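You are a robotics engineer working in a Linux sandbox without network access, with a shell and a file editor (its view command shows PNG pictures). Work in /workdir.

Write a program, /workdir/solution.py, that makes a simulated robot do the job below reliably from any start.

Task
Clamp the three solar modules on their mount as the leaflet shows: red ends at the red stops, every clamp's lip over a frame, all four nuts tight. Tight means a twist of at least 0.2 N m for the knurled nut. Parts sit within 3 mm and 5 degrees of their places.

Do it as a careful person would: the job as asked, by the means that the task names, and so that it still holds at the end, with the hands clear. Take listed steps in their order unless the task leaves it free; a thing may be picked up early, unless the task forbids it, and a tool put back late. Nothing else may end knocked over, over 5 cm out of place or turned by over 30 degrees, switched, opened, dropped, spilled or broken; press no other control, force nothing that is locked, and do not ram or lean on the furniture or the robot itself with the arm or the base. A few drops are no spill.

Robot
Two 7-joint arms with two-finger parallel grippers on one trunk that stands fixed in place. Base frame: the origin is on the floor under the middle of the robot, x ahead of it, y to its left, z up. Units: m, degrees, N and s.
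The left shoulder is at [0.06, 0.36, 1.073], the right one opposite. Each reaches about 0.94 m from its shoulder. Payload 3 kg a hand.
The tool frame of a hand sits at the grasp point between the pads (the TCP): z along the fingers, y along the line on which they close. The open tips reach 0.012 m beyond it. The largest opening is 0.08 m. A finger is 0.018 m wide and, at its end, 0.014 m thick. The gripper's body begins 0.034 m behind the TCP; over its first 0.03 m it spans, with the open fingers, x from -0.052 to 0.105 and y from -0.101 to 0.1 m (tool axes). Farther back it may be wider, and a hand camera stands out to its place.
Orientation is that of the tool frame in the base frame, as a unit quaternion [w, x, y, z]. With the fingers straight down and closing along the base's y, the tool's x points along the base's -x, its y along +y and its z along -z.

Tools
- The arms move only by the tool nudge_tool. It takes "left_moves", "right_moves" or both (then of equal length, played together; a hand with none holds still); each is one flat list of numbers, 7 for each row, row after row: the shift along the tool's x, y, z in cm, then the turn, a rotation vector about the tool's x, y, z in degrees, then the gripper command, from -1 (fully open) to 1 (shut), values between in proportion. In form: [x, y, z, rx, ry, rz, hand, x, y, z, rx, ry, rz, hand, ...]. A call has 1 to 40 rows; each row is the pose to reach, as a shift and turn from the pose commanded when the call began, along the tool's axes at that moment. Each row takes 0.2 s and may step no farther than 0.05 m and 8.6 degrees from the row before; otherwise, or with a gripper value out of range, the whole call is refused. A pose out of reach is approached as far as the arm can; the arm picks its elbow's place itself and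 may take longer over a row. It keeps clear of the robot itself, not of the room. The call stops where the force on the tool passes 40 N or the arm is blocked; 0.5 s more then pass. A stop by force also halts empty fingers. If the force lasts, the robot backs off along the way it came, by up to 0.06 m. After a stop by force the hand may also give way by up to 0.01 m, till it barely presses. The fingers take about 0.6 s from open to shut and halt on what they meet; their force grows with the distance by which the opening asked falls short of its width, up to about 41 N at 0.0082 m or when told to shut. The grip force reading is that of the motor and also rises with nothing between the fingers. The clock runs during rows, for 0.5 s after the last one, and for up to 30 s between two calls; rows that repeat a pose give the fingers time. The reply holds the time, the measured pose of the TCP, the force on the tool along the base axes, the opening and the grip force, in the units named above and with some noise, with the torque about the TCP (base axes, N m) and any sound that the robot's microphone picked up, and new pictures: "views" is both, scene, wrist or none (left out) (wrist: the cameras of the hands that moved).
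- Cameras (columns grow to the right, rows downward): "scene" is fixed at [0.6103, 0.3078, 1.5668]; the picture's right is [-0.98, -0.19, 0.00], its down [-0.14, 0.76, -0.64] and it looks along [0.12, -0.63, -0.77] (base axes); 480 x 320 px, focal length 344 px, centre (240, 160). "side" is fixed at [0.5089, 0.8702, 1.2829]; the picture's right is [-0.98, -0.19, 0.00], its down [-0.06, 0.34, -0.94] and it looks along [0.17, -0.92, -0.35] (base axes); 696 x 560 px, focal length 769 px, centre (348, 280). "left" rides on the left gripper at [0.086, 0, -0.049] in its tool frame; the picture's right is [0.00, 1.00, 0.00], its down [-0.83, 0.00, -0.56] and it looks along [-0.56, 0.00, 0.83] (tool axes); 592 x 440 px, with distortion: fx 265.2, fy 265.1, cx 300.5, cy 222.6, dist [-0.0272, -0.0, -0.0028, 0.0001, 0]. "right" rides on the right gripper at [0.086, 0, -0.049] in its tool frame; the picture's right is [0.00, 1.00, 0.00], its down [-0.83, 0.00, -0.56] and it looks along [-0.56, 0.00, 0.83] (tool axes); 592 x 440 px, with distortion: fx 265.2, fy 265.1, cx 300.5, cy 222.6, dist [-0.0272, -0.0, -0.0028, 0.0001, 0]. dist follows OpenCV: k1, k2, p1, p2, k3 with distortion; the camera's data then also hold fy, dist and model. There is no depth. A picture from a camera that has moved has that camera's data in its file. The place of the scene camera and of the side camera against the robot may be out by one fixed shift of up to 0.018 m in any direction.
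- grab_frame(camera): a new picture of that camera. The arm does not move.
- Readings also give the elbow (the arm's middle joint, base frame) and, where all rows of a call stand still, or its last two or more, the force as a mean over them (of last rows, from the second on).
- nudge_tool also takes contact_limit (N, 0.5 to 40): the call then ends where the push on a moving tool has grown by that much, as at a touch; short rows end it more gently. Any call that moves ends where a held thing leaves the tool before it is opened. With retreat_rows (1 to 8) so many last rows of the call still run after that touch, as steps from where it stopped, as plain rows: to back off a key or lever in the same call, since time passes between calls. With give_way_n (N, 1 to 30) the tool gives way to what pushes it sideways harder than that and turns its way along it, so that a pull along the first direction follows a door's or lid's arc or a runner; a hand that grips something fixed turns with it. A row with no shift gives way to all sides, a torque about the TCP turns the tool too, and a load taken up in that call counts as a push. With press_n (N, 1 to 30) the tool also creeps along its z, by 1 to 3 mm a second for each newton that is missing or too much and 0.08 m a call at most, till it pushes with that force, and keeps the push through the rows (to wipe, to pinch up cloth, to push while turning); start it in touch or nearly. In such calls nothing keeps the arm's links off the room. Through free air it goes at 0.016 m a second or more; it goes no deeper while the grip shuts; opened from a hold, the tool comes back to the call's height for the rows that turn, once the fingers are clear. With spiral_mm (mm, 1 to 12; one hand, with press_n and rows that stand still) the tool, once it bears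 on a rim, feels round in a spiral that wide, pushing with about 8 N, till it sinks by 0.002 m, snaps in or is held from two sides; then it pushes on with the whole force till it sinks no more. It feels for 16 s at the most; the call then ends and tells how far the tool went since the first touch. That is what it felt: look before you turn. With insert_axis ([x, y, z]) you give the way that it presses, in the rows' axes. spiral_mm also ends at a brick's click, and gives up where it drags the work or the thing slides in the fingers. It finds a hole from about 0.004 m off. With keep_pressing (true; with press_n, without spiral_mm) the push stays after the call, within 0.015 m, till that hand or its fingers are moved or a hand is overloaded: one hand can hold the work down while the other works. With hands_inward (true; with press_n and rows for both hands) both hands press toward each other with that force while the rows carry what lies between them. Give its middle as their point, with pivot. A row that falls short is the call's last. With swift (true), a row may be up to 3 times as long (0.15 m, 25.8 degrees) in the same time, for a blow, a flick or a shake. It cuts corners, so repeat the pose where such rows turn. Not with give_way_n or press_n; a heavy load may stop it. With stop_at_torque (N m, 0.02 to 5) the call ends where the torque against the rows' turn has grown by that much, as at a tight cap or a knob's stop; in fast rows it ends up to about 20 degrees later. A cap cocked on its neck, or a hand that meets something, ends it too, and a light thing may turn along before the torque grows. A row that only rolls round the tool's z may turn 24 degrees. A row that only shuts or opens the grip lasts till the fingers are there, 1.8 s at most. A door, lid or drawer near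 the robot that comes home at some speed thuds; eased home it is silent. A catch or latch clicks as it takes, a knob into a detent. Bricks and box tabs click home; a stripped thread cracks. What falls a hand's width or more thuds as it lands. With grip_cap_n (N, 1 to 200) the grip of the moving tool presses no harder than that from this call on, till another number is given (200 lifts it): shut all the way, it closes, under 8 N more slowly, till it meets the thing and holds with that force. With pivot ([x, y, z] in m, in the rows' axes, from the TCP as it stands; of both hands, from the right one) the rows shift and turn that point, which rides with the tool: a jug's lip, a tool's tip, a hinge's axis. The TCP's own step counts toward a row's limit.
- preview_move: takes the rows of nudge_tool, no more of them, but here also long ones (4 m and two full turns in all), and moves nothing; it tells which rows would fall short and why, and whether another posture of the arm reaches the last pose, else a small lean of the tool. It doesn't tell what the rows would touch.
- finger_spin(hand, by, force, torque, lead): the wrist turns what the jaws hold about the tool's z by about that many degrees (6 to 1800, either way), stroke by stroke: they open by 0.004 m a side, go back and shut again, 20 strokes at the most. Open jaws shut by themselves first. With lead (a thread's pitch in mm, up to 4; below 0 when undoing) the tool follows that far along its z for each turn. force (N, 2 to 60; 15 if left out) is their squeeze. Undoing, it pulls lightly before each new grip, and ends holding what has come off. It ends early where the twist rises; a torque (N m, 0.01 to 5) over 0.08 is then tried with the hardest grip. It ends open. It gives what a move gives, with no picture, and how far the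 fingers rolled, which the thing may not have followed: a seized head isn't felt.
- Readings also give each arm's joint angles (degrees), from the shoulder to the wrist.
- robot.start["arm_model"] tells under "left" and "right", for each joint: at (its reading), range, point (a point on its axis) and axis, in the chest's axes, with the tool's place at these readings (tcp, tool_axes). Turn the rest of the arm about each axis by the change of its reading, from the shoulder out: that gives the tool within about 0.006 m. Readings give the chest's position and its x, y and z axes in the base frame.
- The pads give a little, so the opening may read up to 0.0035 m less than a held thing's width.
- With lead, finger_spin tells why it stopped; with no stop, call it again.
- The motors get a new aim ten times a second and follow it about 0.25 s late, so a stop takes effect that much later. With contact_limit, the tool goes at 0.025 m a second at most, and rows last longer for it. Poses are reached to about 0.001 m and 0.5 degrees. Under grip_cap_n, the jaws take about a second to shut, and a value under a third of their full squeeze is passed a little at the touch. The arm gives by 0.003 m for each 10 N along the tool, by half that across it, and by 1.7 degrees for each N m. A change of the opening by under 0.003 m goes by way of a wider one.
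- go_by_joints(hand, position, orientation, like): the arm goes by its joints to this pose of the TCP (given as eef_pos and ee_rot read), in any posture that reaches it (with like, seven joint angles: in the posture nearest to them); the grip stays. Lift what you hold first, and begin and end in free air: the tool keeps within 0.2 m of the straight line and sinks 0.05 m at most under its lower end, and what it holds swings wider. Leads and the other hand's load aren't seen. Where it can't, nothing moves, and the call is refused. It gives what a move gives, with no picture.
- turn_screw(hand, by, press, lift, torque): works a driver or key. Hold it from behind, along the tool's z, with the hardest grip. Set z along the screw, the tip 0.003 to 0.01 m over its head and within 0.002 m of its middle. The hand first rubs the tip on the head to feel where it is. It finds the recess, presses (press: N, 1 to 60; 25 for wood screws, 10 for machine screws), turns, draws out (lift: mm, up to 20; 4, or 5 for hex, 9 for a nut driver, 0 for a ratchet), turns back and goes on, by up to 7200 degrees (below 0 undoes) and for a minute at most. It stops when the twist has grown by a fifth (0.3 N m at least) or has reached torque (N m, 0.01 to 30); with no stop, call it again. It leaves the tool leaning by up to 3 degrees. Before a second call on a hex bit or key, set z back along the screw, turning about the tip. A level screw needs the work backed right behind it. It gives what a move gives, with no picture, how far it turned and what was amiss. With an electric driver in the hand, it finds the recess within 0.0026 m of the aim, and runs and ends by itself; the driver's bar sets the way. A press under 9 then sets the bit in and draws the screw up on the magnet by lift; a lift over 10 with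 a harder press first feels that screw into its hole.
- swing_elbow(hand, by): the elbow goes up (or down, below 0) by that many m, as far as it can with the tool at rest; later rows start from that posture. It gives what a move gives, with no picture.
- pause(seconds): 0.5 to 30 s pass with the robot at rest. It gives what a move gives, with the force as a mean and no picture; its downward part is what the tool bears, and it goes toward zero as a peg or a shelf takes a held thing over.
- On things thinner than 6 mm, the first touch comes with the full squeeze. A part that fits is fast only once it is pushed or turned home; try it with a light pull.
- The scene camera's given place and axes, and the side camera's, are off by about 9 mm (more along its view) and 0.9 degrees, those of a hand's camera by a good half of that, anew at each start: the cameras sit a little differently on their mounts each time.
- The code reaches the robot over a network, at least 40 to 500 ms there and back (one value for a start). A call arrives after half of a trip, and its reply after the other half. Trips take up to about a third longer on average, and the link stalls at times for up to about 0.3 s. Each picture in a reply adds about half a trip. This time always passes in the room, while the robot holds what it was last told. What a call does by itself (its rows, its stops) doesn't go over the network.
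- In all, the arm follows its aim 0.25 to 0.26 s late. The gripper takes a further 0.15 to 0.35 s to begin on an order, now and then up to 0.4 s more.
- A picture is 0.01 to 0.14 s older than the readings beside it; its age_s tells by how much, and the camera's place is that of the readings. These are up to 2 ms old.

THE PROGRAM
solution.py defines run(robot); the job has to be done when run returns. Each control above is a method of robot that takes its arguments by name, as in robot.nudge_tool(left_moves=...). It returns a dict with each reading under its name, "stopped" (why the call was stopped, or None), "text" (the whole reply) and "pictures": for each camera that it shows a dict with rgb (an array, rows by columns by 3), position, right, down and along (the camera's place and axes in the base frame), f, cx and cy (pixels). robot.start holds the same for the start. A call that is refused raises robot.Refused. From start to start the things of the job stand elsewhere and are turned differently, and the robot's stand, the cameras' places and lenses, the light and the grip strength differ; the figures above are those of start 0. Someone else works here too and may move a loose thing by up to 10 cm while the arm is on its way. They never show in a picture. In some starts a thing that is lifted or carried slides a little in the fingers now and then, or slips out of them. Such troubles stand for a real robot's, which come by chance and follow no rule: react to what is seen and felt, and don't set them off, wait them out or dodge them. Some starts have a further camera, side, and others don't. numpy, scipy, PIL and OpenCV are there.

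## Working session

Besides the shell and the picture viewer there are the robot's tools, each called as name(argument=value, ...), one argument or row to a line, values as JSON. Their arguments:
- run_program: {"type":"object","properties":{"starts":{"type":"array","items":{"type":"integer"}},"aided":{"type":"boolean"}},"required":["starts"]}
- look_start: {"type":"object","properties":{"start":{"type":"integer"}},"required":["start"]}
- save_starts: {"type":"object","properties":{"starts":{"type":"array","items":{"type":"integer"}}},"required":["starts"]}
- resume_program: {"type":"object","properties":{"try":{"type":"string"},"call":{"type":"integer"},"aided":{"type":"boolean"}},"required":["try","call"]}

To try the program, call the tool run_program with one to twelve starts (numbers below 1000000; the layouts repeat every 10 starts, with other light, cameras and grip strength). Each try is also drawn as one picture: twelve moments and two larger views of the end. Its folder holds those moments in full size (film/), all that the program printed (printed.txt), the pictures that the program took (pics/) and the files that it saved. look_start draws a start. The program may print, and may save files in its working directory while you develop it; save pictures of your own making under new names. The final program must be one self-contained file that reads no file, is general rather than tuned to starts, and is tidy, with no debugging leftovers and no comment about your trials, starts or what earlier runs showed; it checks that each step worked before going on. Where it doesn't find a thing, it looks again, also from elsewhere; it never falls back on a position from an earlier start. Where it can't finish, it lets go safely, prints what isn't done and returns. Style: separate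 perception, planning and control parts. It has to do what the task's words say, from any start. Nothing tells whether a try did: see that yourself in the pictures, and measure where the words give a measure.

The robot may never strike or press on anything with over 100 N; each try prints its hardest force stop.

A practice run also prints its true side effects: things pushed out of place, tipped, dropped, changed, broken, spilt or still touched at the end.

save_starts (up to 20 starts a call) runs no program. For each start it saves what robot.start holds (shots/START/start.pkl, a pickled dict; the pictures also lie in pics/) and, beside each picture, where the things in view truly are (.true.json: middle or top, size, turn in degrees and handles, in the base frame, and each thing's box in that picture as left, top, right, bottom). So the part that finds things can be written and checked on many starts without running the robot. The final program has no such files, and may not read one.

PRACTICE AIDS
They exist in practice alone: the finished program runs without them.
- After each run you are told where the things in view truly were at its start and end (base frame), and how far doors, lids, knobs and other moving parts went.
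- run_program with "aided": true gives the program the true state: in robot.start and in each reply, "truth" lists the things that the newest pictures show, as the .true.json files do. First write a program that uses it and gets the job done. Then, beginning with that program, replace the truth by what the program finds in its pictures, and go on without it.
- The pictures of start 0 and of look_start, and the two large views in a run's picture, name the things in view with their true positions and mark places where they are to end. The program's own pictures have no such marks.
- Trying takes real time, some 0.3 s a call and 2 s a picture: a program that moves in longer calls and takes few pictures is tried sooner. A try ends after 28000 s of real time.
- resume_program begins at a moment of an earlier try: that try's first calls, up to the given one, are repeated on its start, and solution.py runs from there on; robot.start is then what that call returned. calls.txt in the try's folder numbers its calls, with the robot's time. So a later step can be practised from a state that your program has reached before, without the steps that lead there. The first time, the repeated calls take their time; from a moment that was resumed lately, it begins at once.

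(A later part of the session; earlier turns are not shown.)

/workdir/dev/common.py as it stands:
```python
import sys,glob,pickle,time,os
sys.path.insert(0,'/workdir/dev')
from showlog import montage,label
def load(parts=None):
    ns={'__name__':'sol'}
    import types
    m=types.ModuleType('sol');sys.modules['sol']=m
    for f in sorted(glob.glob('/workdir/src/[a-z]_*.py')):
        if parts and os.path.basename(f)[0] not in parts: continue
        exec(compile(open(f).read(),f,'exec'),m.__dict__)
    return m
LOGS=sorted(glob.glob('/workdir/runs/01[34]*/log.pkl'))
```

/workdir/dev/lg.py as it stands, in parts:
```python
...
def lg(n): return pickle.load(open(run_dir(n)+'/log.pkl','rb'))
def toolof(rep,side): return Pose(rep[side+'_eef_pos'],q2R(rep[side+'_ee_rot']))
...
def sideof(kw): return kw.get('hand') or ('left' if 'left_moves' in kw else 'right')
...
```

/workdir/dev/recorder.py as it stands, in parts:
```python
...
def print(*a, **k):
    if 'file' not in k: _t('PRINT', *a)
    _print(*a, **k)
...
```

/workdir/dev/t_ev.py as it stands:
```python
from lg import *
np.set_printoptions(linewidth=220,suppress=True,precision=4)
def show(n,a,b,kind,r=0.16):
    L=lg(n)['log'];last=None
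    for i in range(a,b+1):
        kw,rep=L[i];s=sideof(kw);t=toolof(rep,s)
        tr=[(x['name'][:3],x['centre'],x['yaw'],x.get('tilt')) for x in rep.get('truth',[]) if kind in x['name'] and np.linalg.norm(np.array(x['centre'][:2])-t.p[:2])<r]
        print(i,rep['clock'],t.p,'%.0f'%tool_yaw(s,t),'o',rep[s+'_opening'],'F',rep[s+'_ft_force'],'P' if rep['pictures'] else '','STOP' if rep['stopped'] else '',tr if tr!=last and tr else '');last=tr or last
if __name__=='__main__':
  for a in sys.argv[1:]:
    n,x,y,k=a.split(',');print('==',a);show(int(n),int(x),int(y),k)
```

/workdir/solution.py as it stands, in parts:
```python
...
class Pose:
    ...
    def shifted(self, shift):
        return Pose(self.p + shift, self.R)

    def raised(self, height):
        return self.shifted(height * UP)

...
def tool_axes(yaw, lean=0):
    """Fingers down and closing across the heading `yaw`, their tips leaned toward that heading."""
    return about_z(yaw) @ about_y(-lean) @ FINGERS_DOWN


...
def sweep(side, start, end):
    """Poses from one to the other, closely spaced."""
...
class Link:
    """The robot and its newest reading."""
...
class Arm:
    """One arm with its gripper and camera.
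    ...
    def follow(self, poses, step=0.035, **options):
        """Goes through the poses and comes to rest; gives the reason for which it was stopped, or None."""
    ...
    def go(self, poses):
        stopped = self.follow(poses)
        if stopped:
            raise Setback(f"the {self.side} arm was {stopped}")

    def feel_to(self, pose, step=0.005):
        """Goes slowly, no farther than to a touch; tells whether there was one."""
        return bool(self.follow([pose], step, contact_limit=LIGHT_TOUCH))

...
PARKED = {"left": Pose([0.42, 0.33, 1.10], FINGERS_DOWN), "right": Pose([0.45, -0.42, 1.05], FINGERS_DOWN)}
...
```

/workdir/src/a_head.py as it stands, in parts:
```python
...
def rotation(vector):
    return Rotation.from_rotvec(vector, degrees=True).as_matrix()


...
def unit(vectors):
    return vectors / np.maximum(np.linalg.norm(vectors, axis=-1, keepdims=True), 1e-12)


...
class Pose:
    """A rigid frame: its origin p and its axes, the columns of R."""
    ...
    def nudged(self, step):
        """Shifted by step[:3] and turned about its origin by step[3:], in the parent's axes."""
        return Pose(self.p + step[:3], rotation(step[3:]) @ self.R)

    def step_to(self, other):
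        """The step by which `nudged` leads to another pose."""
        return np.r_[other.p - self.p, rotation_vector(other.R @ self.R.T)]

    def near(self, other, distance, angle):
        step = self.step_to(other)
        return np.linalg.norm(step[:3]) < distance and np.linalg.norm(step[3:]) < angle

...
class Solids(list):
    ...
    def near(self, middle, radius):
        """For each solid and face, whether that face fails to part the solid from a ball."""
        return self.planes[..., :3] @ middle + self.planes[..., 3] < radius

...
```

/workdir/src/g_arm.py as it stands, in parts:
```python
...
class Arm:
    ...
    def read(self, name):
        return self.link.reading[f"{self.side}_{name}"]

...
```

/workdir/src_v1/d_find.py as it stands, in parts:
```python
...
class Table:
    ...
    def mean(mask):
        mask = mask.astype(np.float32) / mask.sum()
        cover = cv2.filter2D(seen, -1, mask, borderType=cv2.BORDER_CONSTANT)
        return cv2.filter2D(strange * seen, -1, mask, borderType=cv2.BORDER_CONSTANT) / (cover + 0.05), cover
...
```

```bash
cd /workdir; echo == 114; grep -B9 "did not go home" runs/022_start114/trace.txt | cut -c1-250; echo == 119;  grep -B4 "did not close" runs/022_start119/trace.txt | grep -v "next_move [a-z 0-9]*:"| cut -c1-230; grep -h "SLID" runs/022*/trace.txt | cut -c1-110
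```

```text
== 114
 154  446.4 placed_part solar module 0.92 [-1.0, -0.6, 0.3] mm [0.2, 0.0, -0.1] deg 
 154  446.4 placed_part solar module 0.92 [-0.1, -0.4, 0.1] mm [-0.3, 0.0, 0.2] deg 
 154  446.4 next_move mid clamp 1: right mid clamp [0.6169, 0.0475, 0.7547] yaw 159.2 tilt 0.0 -> tool yaw -21 lean 0 skew 0 off 0 open 50 cost 1  
 156  453.7 next_move mid clamp 1 (again): right mid clamp [0.617, 0.048, 0.7547] yaw 158.7 tilt 0.0 -> tool yaw -21 lean 0 skew 0 off 0 open 50 cost 0  
 160  464.2 pick width 0.0278 force 32.9 held [0.6, 0.0, -4.6] 
 166  474.4    nudge_tool {'contact_limit': 6} [0.7907, -0.2665, 0.7963] F [0.7, 0.5, 0.6] o 0.0278 stopped in row 13 (right hand): the force on the tool changed by as much as was asked; the []
 167  477.6    nudge_tool {'press_n': 5, 'spiral_mm': 3} [0.79, -0.2659, 0.7961] F [-2.3, -0.5, 4.6] o 0.0278  []
 168  494.8    nudge_tool {'press_n': 5, 'spiral_mm': 3} [0.7895, -0.2676, 0.7955] F [1.3, 1.7, 1.7] o 0.0278  []
 168  511.7 lower_into_seat False off [-0.7, -0.8, 7.4] 
 168  511.7 PRINT Setback: mid clamp 1 did not go home.
== 119
  22   43.9 find_table [-0.28, -0.464, 0.352] leaflet [0.9497, -0.3341, 0.7395] yaw 3.0 tilt 0.0 
  22   43.9 find_parts knu [0.646, -0.176, 0.756] -2/0 0.92; sol [0.802, -0.462, 0.754] 19/0 0.92; knu [0.669, -0.418, 0.757] -0/0 0.89; knu [0.551, -0.358, 0.757] -6/0 0.89; knu [0.618, -0.265, 0.756] -8/0 0.89; sol [0.654, -0.59
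  24   77.7 next_move solar module 2 (again): right solar module [0.8314, 0.0484, 0.7538] yaw -5.8 tilt 0.0 -> tool yaw 14 lean 12 skew 20 off -58 open 80 cost 35 RELAY [0.7697, 0.0459, 0.7535] yaw 24.2 tilt 0.0 (4.1s)
  27   90.1 PRINT Setback: the fingers did not close on the solar module.
  47  128.8 find_parts sol [0.802, -0.462, 0.754] 19/0 0.90; knu [0.552, -0.358, 0.757] 7/0 0.89; mid [0.67, -0.041, 0.754] 18/0 0.88; knu [0.669, -0.418, 0.757] 4/0 0.88; knu [0.646, -0.177, 0.757] -2/0 0.87; end [0.602, 0.079, 0
  49  162.8 next_move solar module 2 (again): right solar module [0.8332, 0.0486, 0.7536] yaw -3.8 tilt 0.0 -> tool yaw 16 lean 12 skew 20 off -58 open 80 cost 35 RELAY [0.7697, 0.0459, 0.7535] yaw 26.2 tilt 0.0 (6.1s)
  52  178.0 PRINT Setback: the fingers did not close on the solar module.
  72  216.8 find_parts knu [0.646, -0.176, 0.756] 1/0 0.93; sol [0.802, -0.462, 0.754] 19/0 0.91; knu [0.669, -0.418, 0.757] 3/0 0.88; knu [0.551, -0.357, 0.757] 11/0 0.87; mid [0.67, -0.04, 0.754] 17/0 0.87; knu [0.618, -0.264, 0
  74  245.5 next_move solar module 2 (again): right solar module [0.8344, 0.0491, 0.7537] yaw -2.9 tilt 0.0 -> tool yaw 17 lean 12 skew 20 off -58 open 80 cost 35 RELAY [0.7697, 0.0259, 0.7535] yaw 27.1 tilt 0.0 (4.3s)
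  77  258.9 PRINT Setback: the fingers did not close on the solar module.
  97  297.8 find_parts knu [0.551, -0.358, 0.756] -2/0 0.95; sol [0.654, -0.596, 0.754] -112/0 0.92; mid [0.67, -0.041, 0.755] 17/0 0.91; knu [0.646, -0.177, 0.757] -0/0 0.87; sol [0.802, -0.462, 0.753] 19/0 0.87; knu [0.669, -0.4
  99  326.2 next_move solar module 2 (again): right solar module [0.8338, 0.0504, 0.7536] yaw -3.9 tilt 0.0 -> tool yaw 16 lean 12 skew 20 off -58 open 80 cost 35 RELAY [0.7697, 0.0459, 0.7535] yaw 26.1 tilt 0.0 (4.3s)
 102  339.1 PRINT Setback: the fingers did not close on the solar module.
  31  100.2 held_part SLID solar module 0.70 [-5.0, 0.3, 2.4] mm [0.1, 3.6, 0.1] deg 
  65  204.0 held_part SLID solar module 0.87 [-0.2, 0.4, 1.8] mm [-0.0, 2.9, -0.1] deg 
 140  400.6 held_part SLID mid clamp 0.77 [-0.1, 0.5, 3.0] mm [-0.3, 0.2, 0.1] deg 
  62  185.7 held_part SLID solar module 0.84 [-0.1, 0.1, 1.2] mm [-0.1, 2.2, 0.1] deg 
 229  599.1 held_part SLID end clamp 0.71 [-0.1, -0.0, 1.6] mm [0.0, -0.9, -0.1] deg 
  73  245.0 held_part SLID solar module 0.58 [-5.1, -0.0, 3.7] mm [-0.1, 4.4, -0.0] deg 
 101  334.0 held_part SLID solar module 0.89 [-0.1, 0.1, 2.2] mm [0.0, 4.1, -0.0] deg 
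 137  430.9 held_part SLID mid clamp 0.69 [0.1, 0.1, 3.3] mm [-0.1, 0.5, -0.3] deg 
 199  545.3 held_part SLID mid clamp 0.69 [-0.3, 0.3, 2.2] mm [0.0, 0.5, -0.2] deg 
 187  572.1 held_part SLID solar module 0.87 [-0.4, -0.2, 1.2] mm [-0.0, 2.5, 0.1] deg 
 223  653.4 held_part SLID mid clamp 0.77 [-0.2, 0.1, 1.9] mm [-0.0, 3.2, -0.0] deg 
 100  280.6 held_part SLID mid clamp 0.71 [0.1, 0.3, -0.9] mm [-0.2, -2.0, -0.2] deg 
 102  282.9 held_part SLID mid clamp 0.78 [-0.2, 0.0, 0.2] mm [-0.1, 2.3, -0.1] deg 
 150  389.6 held_part SLID end clamp 0.64 [0.4, 0.3, -0.3] mm [0.1, -1.8, -0.2] deg 
 152  391.9 held_part SLID end clamp 0.71 [-0.9, -0.1, 0.6] mm [0.1, 2.2, 0.1] deg 
 274  719.3 held_part SLID end clamp 0.67 [-1.4, 0.3, 0.5] mm [0.1, 0.1, -0.0] deg 
 182  481.4 held_part SLID end clamp 0.60 [2.8, 0.3, -1.8] mm [0.2, -0.1, -0.1] deg 
```

```bash
cd /workdir/dev; cat > t_aim.py <<'E'
from lg import *
np.set_printoptions(linewidth=220,suppress=True,precision=1)
def chain(n,a,b,side='right'):
    L=lg(n)['log'];aim=toolof(L[0][1],side);pure=aim
    for i,(kw,rep) in enumerate(L[:b+1]):
        if i==0 or sideof(kw)!=side: continue
        P=toolof(rep,side)
        if 'hand' in kw or rep['stopped'] or 'press_n' in kw:
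            if i>=a: print(i,'reset',list(kw)[:2], ('goal miss',(P.p-kw['position'])*1000) if 'hand' in kw else '')
            aim=pure=P;continue
        r=np.array(kw[side+'_moves']).reshape(-1,7);D=Pose(r[-1,:3]/100,rotation(r[-1,3:6]))
        aim=aim@D;pure=pure@D;s=aim.step_to(P);s2=pure.step_to(P)
        if i>=a: print(i,len(r),'move %.0f mm %.0f deg'%(np.linalg.norm(D.p)*1000,np.linalg.norm(r[-1,3:6])),'meas-aim',s[:3]*1000,s[3:],'meas-pure',s2[:3]*1000,s2[3:],np.round(rep[side+'_joint angles']),[k for k in kw if 'moves' not in k])
        aim=aim.nudged(0.15*s) if aim.near(P,0.003,2) else P
if __name__=='__main__':
  for a in sys.argv[1:]: print(a);chain(*map(int,a.split(',')))
E
python t_aim.py 118,108,119 114,152,161 112,100,108
```

```text
118,108,119
108 1 move 0 mm 0 deg meas-aim [ 0.9  0.3 -0.2] [-0.2 -0.2 -0.2] meas-pure [ 1.1  0.5 -0.5] [-0.3 -0.2 -0.2] [  2.  45.  13.  79. -11.  57. -47.] ['views']
109 13 move 33 mm 65 deg meas-aim [ 0.4 -0.2  0.7] [-0.   0.1 -0. ] meas-pure [0.8 0.  0.4] [-0.1  0.  -0. ] [12. 55.  3. 60. -0. 73. 14.] []
110 1 move 0 mm 0 deg meas-aim [ 0.3 -0.2  0.6] [-0.   0.1 -0. ] meas-pure [0.8 0.  0.4] [-0.1  0.  -0. ] [12. 55.  3. 60. -0. 73. 14.] ['views']
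111 13 move 33 mm 65 deg meas-aim [-0.2 -0.1  0.5] [ 0.1 -0.1  0. ] meas-pure [0.4 0.1 0.3] [ 0.  -0.1 -0. ] [22. 47. -9. 74.  8. 59. 78.] []
112 1 move 0 mm 0 deg meas-aim [-0.1 -0.1  0.3] [ 0.1 -0.1  0. ] meas-pure [0.4 0.1 0.2] [ 0.  -0.1 -0. ] [22. 47. -9. 74.  8. 59. 77.] ['views']
113 9 move 192 mm 9 deg meas-aim [-2.8  0.3 -1.5] [0.  0.3 0.2] meas-pure [-2.2  0.5 -1.8] [-0.   0.2  0.2] [ 37.  47.  -8.  84.   8.  50. 100.] []
114 1 move 0 mm 0 deg meas-aim [-0.1  0.1  0. ] [0. 0. 0.] meas-pure [-2.3  0.6 -1.8] [-0.   0.2  0.2] [ 37.  47.  -8.  84.   8.  50. 100.] ['views']
115 3 move 3 mm 0 deg meas-aim [ 0.5 -0.   1.2] [ 0.2 -0.3 -0.1] meas-pure [-1.7  0.5 -0.6] [ 0.2 -0.1  0.1] [ 37.  47.  -8.  83.   8.  50. 100.] []
116 18 move 76 mm 0 deg meas-aim [ 1.  -1.5  1.1] [ 0.2 -0.3 -0.1] meas-pure [-1.3 -1.  -0.5] [ 0.2 -0.2  0.1] [ 36.  56.  -8.  80.   9.  44. 100.] ['contact_limit']
117 3 move 0 mm 0 deg meas-aim [ 0.8 -1.2  1.1] [ 0.2 -0.3 -0.1] meas-pure [-1.3 -0.9 -0.3] [ 0.2 -0.2  0.1] [ 36.  56.  -8.  80.   9.  44. 100.] []
118 7 move 75 mm 0 deg meas-aim [ 3.9 -1.6  1.1] [ 0.1 -0.2 -0.1] meas-pure [ 2.  -1.6 -0.2] [ 0.2 -0.2  0.1] [ 37.  48.  -8.  82.   8.  50. 100.] []
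119 4 move 31 mm 0 deg meas-aim [-0.3  2.  -0.2] [-0.2  0.3 -0.1] meas-pure [ 1.6  0.3 -0.2] [ 0.1  0.1 -0. ] [ 38.  52.  -8.  75.   8.  54. 103.] []
114,152,161
152 13 move 34 mm 65 deg meas-aim [-0.3 -0.1 -0.3] [ 0.1 -0.1  0.3] meas-pure [-0.6 -0.5  0. ] [-0.  -0.2  0.2] [19. 44. -8. 79.  7. 57. 74.] []
153 1 move 0 mm 0 deg meas-aim [-0.3 -0.2 -0.3] [ 0.1 -0.1  0.3] meas-pure [-0.7 -0.6 -0.1] [-0.  -0.2  0.2] [19. 44. -8. 79.  7. 57. 73.] ['views']
154 13 move 301 mm 44 deg meas-aim [-0.4  0.8  3.9] [-0.1  0.4 -0.2] meas-pure [-0.6  0.3  3.3] [-0.2  0.2 -0.2] [34. 41.  3. 93. -2. 46. 58.] []
155 1 move 0 mm 0 deg meas-aim [-0.1  0.1 -0.1] [ 0.1 -0.  -0. ] meas-pure [-0.7  0.4  3.2] [-0.   0.2 -0.2] [34. 41.  3. 93. -2. 46. 58.] ['views']
156 3 move 4 mm 0 deg meas-aim [-0.  -0.4 -1.6] [ 0.3 -0.1  0.3] meas-pure [-0.7 -0.1  1.6] [0.2 0.2 0.1] [34. 42.  3. 93. -2. 45. 58.] []
157 18 move 75 mm 0 deg meas-aim [ 0.4 -0.8 -4.6] [-0.1 -0.3  0.3] meas-pure [-0.6 -0.7 -1.6] [-0.2 -0.1  0.1] [35. 51.  2. 91. -3. 39. 59.] ['contact_limit']
158 3 move 0 mm 0 deg meas-aim [0.  0.1 0. ] [0. 0. 0.] meas-pure [-0.6 -0.6 -1.6] [-0.2 -0.1  0.1] [35. 51.  2. 91. -3. 39. 59.] []
159 7 move 80 mm 0 deg meas-aim [ 1.1 -0.7  0.8] [0. 0. 0.] meas-pure [ 0.3 -1.2 -0.8] [-0.2 -0.1  0.1] [34. 42.  2. 93. -2. 45. 58.] []
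160 20 move 358 mm 113 deg meas-aim [-1.3  1.2 -1.1] [-0.1  0.1 -0.4] meas-pure [-1.2  1.  -1.4] [-0.3 -0.  -0.3] [ -7.  52.  19.  78. -18.  53. -74.] []
161 1 move 0 mm 0 deg meas-aim [-1.1  1.2 -0.8] [-0.1  0.1 -0.4] meas-pure [-1.2  1.2 -1.2] [-0.3 -0.  -0.3] [ -7.  52.  19.  78. -18.  53. -74.] ['views']
112,100,108
100 9 move 209 mm 28 deg meas-aim [-1.9  2.4  1.6] [-0.2 -0.1 -0. ] meas-pure [-2.3  1.8  1.6] [-0.3 -0.1 -0. ] [ 24.  28. -14. 117.  29.  16. -31.] []
101 1 move 0 mm 0 deg meas-aim [ 0.  -0.2  0. ] [0.1 0.  0.1] meas-pure [-2.3  1.6  1.6] [-0.2 -0.1  0.1] [ 24.  28. -14. 117.  29.  16. -31.] ['views']
102 9 move 210 mm 33 deg meas-aim [ 2.3 -1.2 -0.5] [ 0.1  0.1 -0.1] meas-pure [ 0.1  0.3 -0. ] [-0.2 -0.  -0.1] [ 52.  36. -26. 109.  23.  40.  20.] []
103 1 move 0 mm 0 deg meas-aim [ 2.1 -1.2 -0.3] [ 0.1 -0.  -0.1] meas-pure [0.2 0.2 0.1] [-0.2 -0.1 -0.1] [ 52.  36. -26. 109.  24.  40.  20.] ['views']
104 3 move 1 mm 0 deg meas-aim [ 1.1 -0.6 -0.3] [ 0.1 -0.  -0.1] meas-pure [-0.4  0.6  0.1] [-0.1 -0.1 -0.2] [ 52.  36. -26. 109.  23.  40.  20.] []
105 18 move 75 mm 0 deg meas-aim [ 1.2 -0.4 -0.2] [ 0.1 -0.  -0.1] meas-pure [-0.   0.4  0.1] [-0.1 -0.1 -0.2] [ 48.  44. -21. 106.  27.  34.  18.] ['contact_limit']
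106 3 move 0 mm 0 deg meas-aim [ 1.  -0.2 -0.1] [ 0.1 -0.  -0.1] meas-pure [-0.   0.5  0.1] [-0.1 -0.1 -0.2] [ 48.  44. -21. 106.  27.  34.  18.] []
107 7 move 76 mm 0 deg meas-aim [ 0.7 -1.  -1. ] [ 0.1 -0.  -0.1] meas-pure [-0.4 -0.  -0.7] [-0.1 -0.1 -0.2] [ 52.  36. -26. 109.  24.  40.  20.] []
108 3 move 5 mm 0 deg meas-aim [ 0.4 -0.2 -0.5] [ 0.1 -0.  -0. ] meas-pure [-0.5  0.6 -0.4] [-0.1 -0.1 -0.1] [ 53.  35. -26. 110.  24.  40.  20.] []
```

```bash
cd /workdir/dev; python - <<'E'
import re,glob,numpy as np
np.set_printoptions(precision=2,suppress=True,linewidth=200)
for b in ('015','022'):
    a=np.array([eval(m) for f in glob.glob('../runs/%s_*/trace.txt'%b) for m in re.findall(r'held (\[.*?\])',open(f).read())])
    print(b,len(a),'sd',a.std(0),'90%',np.percentile(abs(a),90,axis=0),'max',abs(a).max(0))
    a=np.array([eval(m) for f in glob.glob('../runs/%s_*/trace.txt'%b) for m in re.findall(r'True off (\[.*?\])',open(f).read())])
    print(b,len(a),'seat mean',a.mean(0),'sd',a.std(0),'90%',np.percentile(abs(a),90,axis=0),'max',abs(a).max(0), sum(open(f).read().count('press_n') for f in glob.glob('../runs/%s_*/trace.txt'%b)))
from lg import *
np.set_printoptions(precision=2,suppress=True,linewidth=200)
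# change of error over a call, by kind of call and by kind of the call before
S={}
for d in sorted(glob.glob('../runs/022_start11[2-7]'))+sorted(glob.glob('../runs/015_start10[0-3]')):
    L=lg(d)['log'];prev='x'
    for i,(kw,rep) in enumerate(L):
        if 'right_moves' not in kw or rep['stopped'] or 'press_n' in kw or 'stop_at_torque' in kw: prev='x';continue
        r=np.array(kw['right_moves']).reshape(-1,7);D=Pose(r[-1,:3]/100,rotation(r[-1,3:6]));n=np.linalg.norm(D.p)
        if n<1e-6 and np.abs(r[-1,3:6]).max()<1e-6: continue
        k=('slow' if 'contact_limit' in kw else 'fast')+('<3' if n<0.003 else '<15' if n<0.015 else '<50' if n<0.05 else 'long')
        P0=toolof(L[i-1][1],'right');e=(P0@D).step_to(toolof(rep,'right'))[:3]*1000
        if n<0.1: S.setdefault((d[8:11],prev,k),[]).append(e)
        prev=k
for k,a in sorted(S.items()):
    if len(a)>7 and k[2].startswith('slow'): a=np.array(a);print(k,len(a),'mean',a.mean(0),'sd',a.std(0),'max',abs(a).max(0))
E
```

```text
015 127 sd [0.61 0.   0.57] 90% [1.   0.   0.94] max [2.1 0.  1.7]
015 103 seat mean [ 0.21 -0.01  0.22] sd [0.46 0.43 0.55] 90% [0.8  0.7  0.68] max [1.3 1.5 3.3] 15
022 128 sd [0.72 0.   0.86] 90% [1.1 0.  1.3] max [2.6 0.  4.6]
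022 94 seat mean [0.13 0.02 0.49] sd [0.92 0.54 1.08] 90% [0.9  0.8  1.28] max [6.3 2.2 4.4] 34
('015', 'fast<3', 'slow<50') 27 mean [-0.05 -0.36  0.02] sd [0.78 0.74 0.75] max [1.86 1.62 2.17]
('015', 'fastlong', 'slow<15') 33 mean [0.17 0.24 0.04] sd [0.63 0.69 0.63] max [1.6  2.21 2.28]
('015', 'fastlong', 'slow<50') 30 mean [-0.18 -0.15 -0.12] sd [0.68 0.84 0.71] max [1.83 1.92 1.41]
('015', 'slow<15', 'slow<3') 30 mean [ 0.   -0.19 -0.08] sd [0.44 0.43 0.47] max [1.14 0.98 1.21]
('015', 'slow<3', 'slow<15') 12 mean [ 0.31 -0.06  2.13] sd [0.51 0.27 0.26] max [1.07 0.48 2.53]
('015', 'slow<3', 'slow<3') 273 mean [-0.    0.02  0.04] sd [0.44 0.45 0.46] max [1.24 1.28 1.19]
('015', 'slow<3', 'slow<50') 64 mean [ 0.04 -0.13  0.42] sd [0.57 0.51 1.02] max [1.58 1.55 3.87]
('015', 'slow<50', 'slow<3') 66 mean [ 0.07  0.04 -0.  ] sd [0.42 0.4  0.44] max [0.84 1.15 1.2 ]
('015', 'x', 'slow<3') 11 mean [ 0.16 -0.   -0.11] sd [0.85 0.94 0.58] max [1.76 1.68 1.9 ]
('022', 'fast<15', 'slowlong') 9 mean [-0.37 -0.26 -0.66] sd [1.18 1.34 1.07] max [1.93 2.55 3.21]
('022', 'fast<3', 'slowlong') 63 mean [0.06 0.01 0.03] sd [0.73 0.67 0.84] max [2.79 1.64 2.12]
('022', 'fastlong', 'slow<15') 11 mean [ 0.02 -0.29  0.21] sd [0.53 0.59 0.57] max [1.01 1.38 1.01]
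('022', 'fastlong', 'slow<3') 21 mean [0.01 0.05 0.09] sd [0.45 0.39 0.48] max [1.1  0.93 1.02]
('022', 'fastlong', 'slow<50') 53 mean [-0.05 -0.16  0.26] sd [0.73 0.73 1.01] max [2.34 2.37 3.07]
('022', 'fastlong', 'slowlong') 10 mean [ 0.01 -0.33 -0.1 ] sd [0.48 1.3  0.6 ] max [0.96 2.67 0.98]
('022', 'slow<15', 'slow<15') 21 mean [0.01 0.01 0.97] sd [0.57 0.35 1.19] max [1.41 0.76 3.13]
('022', 'slow<15', 'slow<50') 11 mean [-0.07 -0.02  2.08] sd [0.57 0.67 0.42] max [1.04 1.31 2.78]
('022', 'slow<3', 'slow<15') 21 mean [ 0.15 -0.09 -0.02] sd [0.47 0.63 0.57] max [0.99 1.33 1.19]
('022', 'slow<50', 'slow<15') 18 mean [-0.04 -0.11  0.01] sd [0.56 0.47 0.49] max [1.57 1.35 1.44]
```

```bash
cd /workdir/dev; cat > t_aim2.py <<'E'
from lg import *
np.set_printoptions(precision=2,suppress=True,linewidth=200)
S={};C={}
for d in sorted(glob.glob('../runs/022_start1*')):
    L=lg(d)['log'];chains=[];cur=None
    for i,(kw,rep) in enumerate(L[:330]):
        if i and sideof(kw)!='right': continue
        P=toolof(rep,'right')
        if i==0 or 'hand' in kw or rep['stopped'] or 'press_n' in kw:
            alt=None
            kind='start' if i==0 else 'joints' if 'hand' in kw else 'press' if 'press_n' in kw else 'contact' if "row's line" in rep['stopped'] else 'other'
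            if kind=='joints': alt=np.array(kw['position'])-P.p
            if kind=='contact' and cur is not None:
                r=np.array(kw['right_moves']).reshape(-1,7);way=unit(pure.R@r[-1,:3]);c=np.median([x[1] for x in cur[2]],0)/1000 if cur[2] else 0;alt=pure.p+c+way*((P.p-pure.p-c)@way)-P.p
            cur=(kind,alt,[]);chains.append(cur);pure=P;continue
        r=np.array(kw['right_moves']).reshape(-1,7);D=Pose(r[-1,:3]/100,rotation(r[-1,3:6]));pure=pure@D;n=np.linalg.norm(D.p);a=np.abs(r[:,3:6]).max()
        if n<1e-6 and a<1e-6 or 'stop_at_torque' in kw or abs(rep['right_ft_force'][2])>2.5: continue
        k=('slow' if 'contact_limit' in kw else 'fast','%3d'%next(x for x in (3,8,15,30,50,100,200,999) if n*1000<x),'turn' if a>20 else '')
        st=pure.step_to(P);cur[2].append((k,st[:3]*1000,st[3:]))
    for kind,alt,c in chains:
        if len(c)<7: continue
        m=np.median([x[1] for x in c],0);mr=np.median([x[2] for x in c],0)
        C.setdefault(kind,[]).append([*m,*(m-alt*1000 if alt is not None else m),*mr])
        for k,e,t in c: S.setdefault(k,[]).append([*(e-m),*(t-mr)])
for k,a in sorted(S.items()):
    if len(a)>7: a=np.array(a);print(k,len(a),'rms',np.sqrt((a**2).mean(0)),'max',abs(a[:,:3]).max().round(1))
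for k,a in C.items(): a=np.array(a);print(k,len(a),'rms offset',np.sqrt((a**2).mean(0)))
E
python t_aim2.py
```

```text
('fast', '  3', '') 466 rms [0.5  0.55 0.51 0.14 0.12 0.14] max 3.6
('fast', '  8', '') 17 rms [0.99 0.88 0.73 0.17 0.13 0.19] max 2.6
('fast', ' 15', '') 13 rms [0.51 0.66 0.69 0.09 0.13 0.11] max 1.4
('fast', ' 30', '') 17 rms [0.71 0.63 0.76 0.13 0.09 0.18] max 2.3
('fast', ' 50', '') 88 rms [0.94 0.62 0.58 0.11 0.11 0.12] max 5.2
('fast', ' 50', 'turn') 201 rms [0.52 0.52 0.53 0.15 0.14 0.12] max 1.9
('fast', '100', '') 205 rms [0.96 0.83 0.98 0.12 0.12 0.13] max 3.4
('fast', '100', 'turn') 54 rms [0.67 0.67 0.7  0.15 0.14 0.13] max 2.1
('fast', '200', '') 91 rms [1.08 0.94 1.1  0.13 0.13 0.14] max 3.6
('fast', '200', 'turn') 121 rms [0.73 0.81 0.72 0.14 0.13 0.13] max 3.5
('fast', '999', '') 106 rms [0.94 1.12 1.1  0.13 0.14 0.13] max 3.9
('fast', '999', 'turn') 236 rms [1.02 0.93 0.97 0.13 0.13 0.16] max 4.2
('slow', '  3', '') 38 rms [0.73 0.67 0.65 0.11 0.17 0.12] max 2.4
('slow', '  8', '') 116 rms [0.62 0.68 0.59 0.15 0.16 0.17] max 2.5
('slow', ' 15', '') 9 rms [1.14 0.47 1.69 0.14 0.12 0.13] max 3.1
('slow', ' 50', '') 60 rms [0.55 0.51 0.85 0.12 0.16 0.18] max 2.6
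('slow', '100', '') 152 rms [0.69 0.64 0.68 0.12 0.13 0.13] max 2.5
start 6 rms offset [0.27 0.25 0.16 0.27 0.25 0.16 0.05 0.03 0.02]
joints 21 rms offset [0.46 0.67 0.58 0.37 0.48 0.45 0.12 0.11 0.09]
contact 51 rms offset [0.7  0.48 0.54 0.75 0.57 0.54 0.13 0.14 0.12]
press 24 rms offset [1.92 1.36 1.69 1.92 1.36 1.69 0.09 0.14 0.33]
other 4 rms offset [0.31 0.24 0.21 0.31 0.24 0.21 0.07 0.05 0.08]
```

```bash
cd /workdir; cat > dev/x_noise.py <<'E'

def run(robot):
    np.set_printoptions(precision=2, suppress=True, linewidth=200)
    link = Link(robot); arm = Arm(link, 'right'); left = Arm(link, 'left')
    def note(aim): arm.aim = aim or arm.pose
    arm.note_arrival = note
    left.go(sweep("left", left.pose, PARKED["left"]))
    A = Pose([0.72, -0.2, 0.92], tool_axes(0)); B = Pose([0.62, -0.35, 0.92], tool_axes(60))
    arm.go(sweep('right', arm.aim, A))
    E = {}
    def err(k): E.setdefault(k, []).append(arm.aim.step_to(arm.pose)[:3] * 1000)
    for i in range(20):
        arm.go(sweep('right', arm.aim, B)); err('B'); arm.go(sweep('right', arm.aim, A)); err('A')
        arm.feel_to(A.raised(-0.001)); err('1mm')
        arm.feel_to(A.raised(-0.031)); err('30mm')
        arm.feel_to(A.raised(-0.037)); err('6mm')
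        arm.feel_to(A.raised(-0.067), step=0.003); err('30mm/3')
        arm.feel_to(A.raised(-0.075), step=0.001); err('8mm/1')
        arm.feel_to(A.raised(-0.075).shifted([0.0003, 0, 0])); err('0.3mm')
        arm.follow([A.raised(-0.075 + 0.0001 * (k % 2)) for k in range(9)]); err('dither')
        arm.follow([A.raised(-0.065)], step=0.001); err('10mm/1 plain')
    prev = None
    for k, a in E.items():
        a = np.array(a); d = a - a.mean(0)
        print(k, 'mean', a.mean(0), 'sd', a.std(0), 'halves', a[:10].mean(0) - a[10:].mean(0), 'corr with prev %.2f diff sd %.2f' % (np.corrcoef(d.ravel(), prev.ravel())[0, 1], (d - prev).std()) if prev is not None else ''); prev = d
E
cat src/[a-z]_*.py dev/x_noise.py > solution.py
```

```text
(no output)
```

run_program(
  starts=[114],
  aided=true,
)

```text
start 114: the program ran to its end; ended at 496 s after 202 calls; force stops 0; side effects: none; picture: runs/023_start114/film.png
truly, at the start (base frame, m): solar module middle [0.837, 0.028, 0.747], turned -160.0 degrees; solar module middle [0.693, -0.477, 0.747], turned 83.0 degrees; solar module middle [0.779, -0.598, 0.747], turned -64.0 degrees; end clamp middle [0.674, -0.015, 0.749], turned -153.0 degrees; mid clamp middle [0.617, 0.048, 0.747], turned 159.0 degrees; mid clamp middle [0.652, -0.152, 0.747], turned 94.0 degrees; end clamp middle [0.676, -0.204, 0.749], turned 87.0 degrees; knurled nut middle [0.644, -0.369, 0.748], turned 162.0 degrees; knurled nut middle [0.605, -0.201, 0.748], turned 166.0 degrees; knurled nut middle [0.572, -0.285, 0.748], turned 161.0 degrees; knurled nut middle [0.577, -0.39, 0.748], turned 49.0 degrees
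truly, at the end (base frame, m): solar module middle [0.837, 0.028, 0.747], turned -160.0 degrees; solar module middle [0.693, -0.477, 0.747], turned 83.0 degrees; solar module middle [0.779, -0.598, 0.747], turned -64.0 degrees; end clamp middle [0.674, -0.015, 0.749], turned -153.0 degrees; mid clamp middle [0.617, 0.048, 0.747], turned 159.0 degrees; mid clamp middle [0.652, -0.152, 0.747], turned 94.0 degrees; end clamp middle [0.676, -0.204, 0.749], turned 87.0 degrees; knurled nut middle [0.644, -0.369, 0.748], turned 162.0 degrees; knurled nut middle [0.605, -0.201, 0.748], turned 166.0 degrees; knurled nut middle [0.572, -0.285, 0.748], turned 161.0 degrees; knurled nut middle [0.577, -0.39, 0.748], turned 49.0 degrees; leaflet middle [1.019, -0.148, 0.873], turned -94.0 degrees
B mean [ 0.06 -0.1  -0.03] sd [1.12 1.48 0.9 ] halves [ 0.32  0.21 -0.35] 
A mean [-0.53  0.02  0.24] sd [0.97 0.85 0.92] halves [-0.54  0.14  0.31] corr with prev -0.21 diff sd 1.65
1mm mean [-0.29 -0.06  0.34] sd [0.73 0.88 0.79] halves [-0.46  0.35 -0.05] corr with prev 0.85 diff sd 0.49
30mm mean [-0.09  0.04  0.08] sd [0.57 0.61 0.73] halves [-0.21 -0.53  0.35] corr with prev 0.03 diff sd 1.01
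6mm mean [-0.16 -0.06  0.01] sd [0.65 0.58 0.54] halves [ 0.03 -0.23 -0.13] corr with prev 0.41 diff sd 0.67
30mm/3 mean [-0.24 -0.18 -0.01] sd [0.52 0.59 0.61] halves [-0.29  0.04 -0.18] corr with prev 0.07 diff sd 0.80
8mm/1 mean [-0.17  0.19 -0.12] sd [0.5  0.38 0.36] halves [-0.19  0.17  0.02] corr with prev -0.01 diff sd 0.72
0.3mm mean [-0.23  0.12 -0.09] sd [0.42 0.51 0.5 ] halves [-0.12  0.22 -0.07] corr with prev 0.40 diff sd 0.49
dither mean [-0.21  0.06  0.02] sd [0.44 0.41 0.43] halves [ 0.14 -0.04  0.09] corr with prev -0.22 diff sd 0.71
10mm/1 plain mean [-0.47  0.04  0.  ] sd [0.41 0.38 0.56] halves [-0.2   0.35 -0.08] corr with prev -0.28 diff sd 0.71
```

```bash
cd /workdir/dev; python t_ev.py 119,24,28,solar 119,50,53,solar 119,122,133,solar | cut -c1-200; sed -n '/^ 12[0-9] /,/^ 14[0-9] /p' ../runs/022_start119/trace.txt | cut -c1-220 | head -12; grep -h "again).*skew -\?[1-9]" ../runs/0[12][52]_*/trace.txt | sed 's/.*again): //; s/\[.*\] yaw .* tilt 0.0 ->//; s/RELAY.*//' | sort | uniq -c
```

```text
== 119,24,28,solar
24 84.3 [0.7724 0.0531 0.8359] 14 o 0.0798 F [0.1, 0.1, -0.5]   [('sol', [0.832, 0.049, 0.747], -96.0, 0)]
25 88.5 [0.7714 0.0511 0.759 ] 14 o 0.0798 F [0.0, -0.3, -0.3]   
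26 90.1 [0.7715 0.0512 0.7592] 14 o 0.0602 F [0.0, -0.5, -0.2]   [('sol', [0.833, 0.048, 0.747], -94.0, 0)]
27 91.5 [0.7715 0.0514 0.758 ] 15 o 0.0672 F [-0.2, -0.5, -0.6]   [('sol', [0.833, 0.049, 0.747], -94.0, 0)]
28 93.4 [0.7699 0.0506 0.8353] 15 o 0.0672 F [-0.7, 0.2, 0.4]   
== 119,50,53,solar
50 175.9 [0.7749 0.0517 0.7564] 16 o 0.08 F [-1.1, -0.8, 0.0]   [('sol', [0.833, 0.049, 0.747], -94.0, 0)]
51 178.0 [0.7753 0.0508 0.757 ] 16 o 0.0614 F [0.4, 0.1, -0.3]   [('sol', [0.834, 0.05, 0.747], -93.0, 0)]
52 179.5 [0.7753 0.0508 0.757 ] 16 o 0.0682 F [0.3, -0.3, 0.4]   
53 181.5 [0.7767 0.0548 0.8359] 16 o 0.0682 F [-0.1, 0.4, 0.5]   
== 119,122,133,solar
122 403.0 [0.7791 0.0551 0.8346] 18 o 0.0796 F [0.6, 0.1, -0.1]   [('sol', [0.836, 0.052, 0.747], -92.0, 0)]
123 403.8 [0.7791 0.0551 0.8348] 18 o 0.0796 F [0.6, 0.4, -0.7] P  
124 408.8 [0.7777 0.0533 0.8346] 18 o 0.0796 F [0.6, 0.0, 0.1]   
125 413.0 [0.7769 0.0541 0.7573] 18 o 0.0796 F [0.1, 1.0, 0.3]   
126 414.6 [0.777  0.054  0.7574] 18 o 0.0574 F [-0.6, -0.1, -0.5]   [('sol', [0.841, 0.062, 0.747], -83.0, 0)]
127 416.6 [0.776  0.0533 0.8383] 18 o 0.0574 F [-0.7, -0.6, -0.9]   [('sol', [0.84, 0.062, 0.828], -83.0, 0)]
128 419.7 [0.7119 0.047  0.8336] -2 o 0.0574 F [0.9, -0.1, -1.4]   [('sol', [0.774, 0.034, 0.823], -103.0, 0)]
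129 420.5 [0.7119 0.0469 0.8332] -2 o 0.0574 F [-0.5, 0.1, -1.2] P  [('sol', [0.774, 0.033, 0.822], -103.0, 0)]
130 425.1 [0.7125 0.0479 0.7624] -2 o 0.0575 F [1.1, -0.5, -0.8]   [('sol', [0.775, 0.034, 0.752], -103.0, 1)]
131 427.1 [0.7129 0.0479 0.7575] -2 o 0.0574 F [0.1, 0.9, -0.4]  STOP [('sol', [0.776, 0.034, 0.747], -103.0, 0)]
132 428.7 [0.7129 0.0479 0.7575] -2 o 0.0642 F [0.2, 0.7, -0.3]   
133 430.7 [0.711  0.0471 0.8347] -2 o 0.0642 F [-0.4, -0.7, -0.3]   
 122  377.6 find_parts knu [0.646, -0.176, 0.756] 9/0 0.94; mid [0.867, -0.032, 0.754] 166/0 0.94; sol [0.802, -0.462, 0.753] 19/0 0.88; sol [0.836, 0.052, 0.754] -2/0 0.86; mid [0.67, -0.04, 0.754] 17/0 0.84; knu [0.551
 122  377.6 next_move solar module 2: right solar module [0.8358, 0.052, 0.7535] yaw -2.3 tilt 0.0 -> tool yaw 18 lean 12 skew 20 off -58 open 80 cost 36 RELAY [0.7697, 0.0459, 0.7535] yaw -2.3 tilt 0.0 (13.6s)
 124  403.8 next_move solar module 2 (again): right solar module [0.8355, 0.0517, 0.7537] yaw -2.3 tilt 0.0 -> tool yaw 18 lean 12 skew 20 off -58 open 80 cost 35 RELAY [0.7697, 0.0459, 0.7535] yaw -2.3 tilt 0.0 (2.6s)
 128  416.6 pick width 0.0574 force 40.8 held [0.0, 0.0, 0.0] 
 132  425.1    nudge_tool {'contact_limit': 6} [0.7129, 0.0479, 0.7575] F [0.1, 0.9, -0.4] o 0.0574 stopped in row 7 (right hand): the force on the tool changed by as much as was asked; the  []
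 134  430.7 next_move solar module 2: right solar module [0.7697, 0.0459, 0.7535] yaw -2.3 tilt 0.0 -> tool yaw -2 lean 0 skew 0 off -34 open 77 cost 2  (7.6s)
 136  440.5 found_again solar module [0.7697, 0.0459, 0.7535] yaw -2.3 tilt 0.0 -> [0.7751, 0.0343, 0.7538] yaw -13.0 tilt 0.0 
 136  440.5 next_move solar module 2 (again): right solar module [0.7751, 0.0343, 0.7538] yaw -13.0 tilt 0.0 -> tool yaw -13 lean 0 skew 0 off -34 open 77 cost 2  
 140  457.6 pick width 0.0543 force 41.4 held [0.4, 0.0, -0.1] 
      1 left end clamp  tool yaw -156 lean 36 skew -20 off -7 open 44 cost 90 
      1 left end clamp  tool yaw -156 lean 42 skew -20 off -6 open 44 cost 108 
      1 left end clamp  tool yaw -156 lean 48 skew -20 off -5 open 44 cost 97 
      2 left solar module  tool yaw -176 lean 36 skew 20 off 20 open 80 cost 40 
      1 left solar module  tool yaw -45 lean 24 skew 10 off 7 open 73 cost 29 
      1 left solar module  tool yaw -50 lean 18 skew 20 off -6 open 73 cost 47 
      1 left solar module  tool yaw -50 lean 18 skew 20 off -6 open 79 cost 35 
      1 right end clamp  tool yaw 2 lean 0 skew 20 off 4 open 47 cost 32 
      2 right mid clamp  tool yaw 177 lean 30 skew 10 off 8 open 39 cost 60 
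      3 right mid clamp  tool yaw 7 lean 0 skew -10 off 0 open 57 cost 17 
      1 right mid clamp  tool yaw 8 lean 0 skew -10 off 0 open 45 cost 15 
      1 right mid clamp  tool yaw 8 lean 6 skew -10 off -1 open 45 cost 19 
      2 right solar module  tool yaw 14 lean 12 skew 20 off -58 open 80 cost 35 
      2 right solar module  tool yaw 16 lean 12 skew 20 off -58 open 80 cost 35 
      1 right solar module  tool yaw 17 lean 12 skew 20 off -58 open 80 cost 35 
      1 right solar module  tool yaw 18 lean 12 skew 20 off -58 open 80 cost 35 
```

```bash
cd /workdir/dev; cat > t_slip.py <<'E'
from lg import *
np.set_printoptions(linewidth=220,suppress=True,precision=3)
for d in sorted(sum([glob.glob('../runs/%s*'%a) for a in sys.argv[1:]],[])):
    if not os.path.exists(d+'/log.pkl'): continue
    L=lg(d)['log']
    for i,(kw,rep) in enumerate(L):
        s=sideof(kw)
        if i and 'left the tool' in (rep['stopped'] or '') or i and rep[s+'_opening']<0.008 and L[i-1][1][s+'_opening']>0.02 and np.abs(np.array(kw.get(s+'_moves',[0]*7)).reshape(-1,7)[:,:6]).max()>0:
            t=toolof(rep,s);t0=toolof(L[i-1][1],s)
            before=next(L[j][1]['truth'] for j in range(i-1,0,-1) if L[j][1]['pictures']) if 'truth' in L[0][1] else []
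            b=min(before,key=lambda x:np.linalg.norm(x['centre']-t0.p)) if before else None
            aft=[x for j in range(i+1,min(i+25,len(L))) if L[j][1]['pictures'] for x in L[j][1].get('truth',[]) if b and x['name']==b['name'] and np.linalg.norm(np.array(x['centre'][:2])-t.p[:2])<0.06]
            print(d[-3:],i,b and b['name'],'from z %.3f at'%t0.p[2],t.p,(rep['stopped'] or '')[:18],'grip',L[i-1][1][s+'_finger_force'],'->',aft and (((np.array(aft[0]['centre'])-b['centre'])*1000).round(),aft[0]['tilt'],aft[0]['size']))
E
python t_slip.py 015 022; grep -v "stroke\|next_move [a-z 0-9]*:" ../runs/022_start115/trace.txt | sed -n '/end clamp slipped/,$p' | cut -c1-200 | head -50
```

```text
101 101 solar module from z 0.757 at [ 0.763 -0.566  0.837] stopped in row 7 ( grip 28.1 -> (array([11.,  5.,  0.]), 0, [0.055, 0.14, 0.014])
102 158 end clamp from z 0.762 at [ 0.687 -0.215  0.835] stopped in row 7 ( grip 32.8 -> (array([-1., -1.,  0.]), 0, [0.025, 0.028, 0.018])
105 33 solar module from z 0.756 at [ 0.752 -0.547  0.836] stopped in row 7 ( grip 32.0 -> (array([0., 1., 0.]), 0, [0.055, 0.14, 0.014])
105 116 solar module from z 0.760 at [0.866 0.035 0.835] stopped in row 7 ( grip 31.9 -> (array([0., 1., 0.]), 0, [0.055, 0.14, 0.014])
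112 82 mid clamp from z 0.759 at [ 0.608 -0.082  0.836]  grip 32.1 -> (array([7., 8., 0.]), 0, [0.032, 0.028, 0.015])
112 208 knurled nut from z 0.758 at [ 0.672 -0.459  0.835] stopped in row 7 ( grip 31.7 -> (array([ -4., -10.,   2.]), 48, [0.025, 0.025, 0.017])
114 32 solar module from z 0.755 at [ 0.721 -0.48   0.835] stopped in row 7 ( grip 33.1 -> (array([13., -2.,  0.]), 0, [0.055, 0.14, 0.014])
114 114 solar module from z 0.755 at [ 0.758 -0.004  0.834] stopped in row 7 ( grip 33.0 -> (array([ 4., -9.,  0.]), 0, [0.055, 0.14, 0.014])
115 253 end clamp from z 0.762 at [ 0.653 -0.293  0.837]  grip 40.7 -> []
115 392 end clamp from z 0.761 at [ 0.65  -0.298  0.836] stopped in row 7 ( grip 40.6 -> (array([ 2., 13.,  0.]), 180, [0.025, 0.028, 0.018])
 254  658.1 PRINT Setback: the end clamp slipped out of the fingers.
 273  693.7 find_parts knu [0.623, -0.407, 0.757] -1/0 0.88; knu [0.55, -0.226, 0.757] -1/0 0.86; knu [0.551, -0.297, 0.757] 2/0 0.84; knu [0.549, -0.373, 0.757] -0/0 0.83 (9.9s)
 273  693.7 PRINT Setback: no end clamp was found within reach.
 291  738.4 find_parts knu [0.551, -0.297, 0.758] 3/0 0.92; knu [0.549, -0.373, 0.757] -13/0 0.88; knu [0.55, -0.226, 0.757] -15/0 0.87; knu [0.623, -0.407, 0.757] 6/0 0.83 (10.4s)
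 291  738.4 PRINT Setback: no end clamp was found within reach.
 309  783.2 find_parts knu [0.55, -0.227, 0.757] 3/0 0.93; knu [0.552, -0.297, 0.757] 8/0 0.86; knu [0.549, -0.374, 0.757] 7/0 0.83; knu [0.623, -0.407, 0.757] -2/0 0.81; end [0.658, -0.218, 0.758] 17
 311  797.6 find_parts end [0.658, -0.218, 0.758] 173/0 0.55 
 311  797.6 next_move end clamp 1 (again): right end clamp [0.6582, -0.2184, 0.7579] yaw 173.4 tilt 0.0 -> tool yaw -7 lean 0 skew 0 off -4 open 50 cost 0  
 315  808.0 pick width 0.0275 force 40.7 held [0.2, 0.0, 0.2] 
 321  817.0    nudge_tool {'contact_limit': 6} [0.7906, -0.3458, 0.805] F [0.6, -0.4, 0.2] o 0.0275 stopped in row 11 (right hand): the force on the tool changed by as much as was asked; the []
 322  819.9    nudge_tool {'press_n': 5, 'spiral_mm': 3} [0.7893, -0.346, 0.805] F [1.1, -1.0, 0.6] o 0.0275 stopped in row 2 (right hand): it sank and bears again, or is held from two sides; the com 
 323  827.0    nudge_tool {'press_n': 5, 'spiral_mm': 3} [0.7909, -0.3471, 0.8047] F [-1.4, 0.7, 5.5] o 0.0275  []
 323  844.2 lower_into_seat False off [1.0, -1.0, 13.2] 
 323  844.2 PRINT Setback: end clamp 1 did not go home.
 328  855.6    nudge_tool {'contact_limit': 6} [0.7502, -0.4576, 0.7612] F [0.0, -0.4, 0.5] o 0.0275 stopped in row 8 (right hand): the force on the tool changed by as much as was asked; the  []
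 348  896.2 find_parts knu [0.623, -0.407, 0.757] -2/0 0.87; knu [0.55, -0.227, 0.757] -1/0 0.86; knu [0.551, -0.297, 0.757] 3/0 0.85; knu [0.549, -0.374, 0.757] -4/0 0.83; end [0.749, -0.454, 0.758] 
 350  908.8 find_parts end [0.749, -0.454, 0.758] 91/0 0.53 
 350  908.8 next_move end clamp 1 (again): right end clamp [0.749, -0.4537, 0.7581] yaw 90.5 tilt 0.0 -> tool yaw -89 lean 0 skew 0 off -4 open 50 cost 0  
 354  920.4 pick width 0.0276 force 41.2 held [0.3, -0.0, 0.2] 
 360  927.2    nudge_tool {'contact_limit': 6} [0.7902, -0.3469, 0.8054] F [0.4, 0.2, 0.5] o 0.0276 stopped in row 10 (right hand): the force on the tool changed by as much as was asked; the []
 361  929.9    nudge_tool {'press_n': 5, 'spiral_mm': 3} [0.7909, -0.3461, 0.8053] F [-4.5, -1.7, 5.0] o 0.0276  []
 362  947.1    nudge_tool {'press_n': 5, 'spiral_mm': 3} [0.7891, -0.347, 0.8056] F [1.7, -0.2, 0.2] o 0.0276 stopped in row 2 (right hand): it sank and bears again, or is held from two sides; the com
 362  950.8 lower_into_seat False off [-0.8, -0.8, 14.1] 
 362  950.8 PRINT Setback: end clamp 1 did not go home.
 367  965.0    nudge_tool {'contact_limit': 6} [0.6503, -0.2977, 0.7615] F [0.2, -0.2, 0.1] o 0.0276 stopped in row 7 (right hand): the force on the tool changed by as much as was asked; the  []
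 387 1007.4 find_parts knu [0.551, -0.297, 0.758] -4/0 0.93; knu [0.548, -0.373, 0.757] -3/0 0.92; knu [0.622, -0.407, 0.757] 8/0 0.88; knu [0.549, -0.226, 0.758] -3/0 0.87; mid [0.975, -0.552, 0.755]
 389 1019.7 find_parts knu [0.548, -0.373, 0.757] 1/0 0.96 (3.8s)
 389 1019.7 next_move end clamp 1 (again): right end clamp [0.6501, -0.2938, 0.7583] yaw 89.9 tilt 0.0 -> tool yaw 90 lean 0 skew 0 off -4 open 50 cost 0  
 393 1031.1    nudge_tool {} [0.6499, -0.2979, 0.8362] F [-0.2, 0.4, -0.3] o 0.0 stopped in row 7 (right hand): the held thing left the tool; the commanded pose is now the []
 393 1033.3 PRINT Setback: the end clamp slipped out of the fingers.
 412 1071.1 find_parts knu [0.622, -0.407, 0.757] -3/0 0.90; knu [0.551, -0.297, 0.757] -3/0 0.82; knu [0.548, -0.374, 0.757] 2/0 0.82; knu [0.55, -0.226, 0.757] 1/0 0.82; end [0.652, -0.28, 0.758] 88
 414 1085.4 find_parts end [0.652, -0.28, 0.758] 88/0 0.52 (4.4s)
 414 1085.4 next_move end clamp 1 (again): right end clamp [0.6521, -0.2802, 0.758] yaw 87.7 tilt 0.0 -> tool yaw -92 lean 0 skew 0 off -4 open 42 cost 6  
 418 1099.7 pick width 0.0272 force 40.6 held [-0.0, 0.0, -0.2] 
 424 1107.1    nudge_tool {'contact_limit': 6} [0.7905, -0.3456, 0.805] F [0.3, -0.5, 0.0] o 0.0272 stopped in row 11 (right hand): the force on the tool changed by as much as was asked; the []
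 425 1109.9    nudge_tool {'press_n': 5, 'spiral_mm': 3} [0.7898, -0.3456, 0.8047] F [0.0, -2.3, 4.7] o 0.0272  []
 426 1127.2    nudge_tool {'press_n': 5, 'spiral_mm': 3} [0.79, -0.3458, 0.8046] F [0.4, -1.8, 3.3] o 0.0272  []
 426 1144.0 lower_into_seat False off [0.1, 0.1, 13.5] 
 426 1144.0 PRINT Setback: end clamp 1 did not go home.
 431 1156.3    nudge_tool {'contact_limit': 6} [0.7497, -0.4571, 0.761] F [0.1, -0.5, 0.3] o 0.0272 stopped in row 7 (right hand): the force on the tool changed by as much as was asked; the  []
 451 1197.4 find_parts knu [0.552, -0.297, 0.757] 1/0 0.93; knu [0.549, -0.373, 0.757] -1/0 0.87; knu [0.55, -0.226, 0.757] -1/0 0.86; knu [0.623, -0.406, 0.757] -3/0 0.83 (10.5s)
 451 1197.4 PRINT Setback: no end clamp was found within reach.
 469 1242.2 find_parts knu [0.549, -0.226, 0.757] 18/0 0.94; knu [0.551, -0.297, 0.757] 2/0 0.91; knu [0.548, -0.374, 0.757] -8/0 0.85; knu [0.622, -0.407, 0.757] -7/0 0.82 (11.1s)
 469 1242.2 PRINT Setback: no end clamp was found within reach.
 469 1242.2 PRINT Stopping: gave up on end clamp 1.
 469 1242.2 PRINT Not done: end clamp 1 is not in place; knurled nut 2 is not in place; knurled nut 3 is not in place; knurled nut 1 is not in place; knurled nut 4 is not in place.
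```

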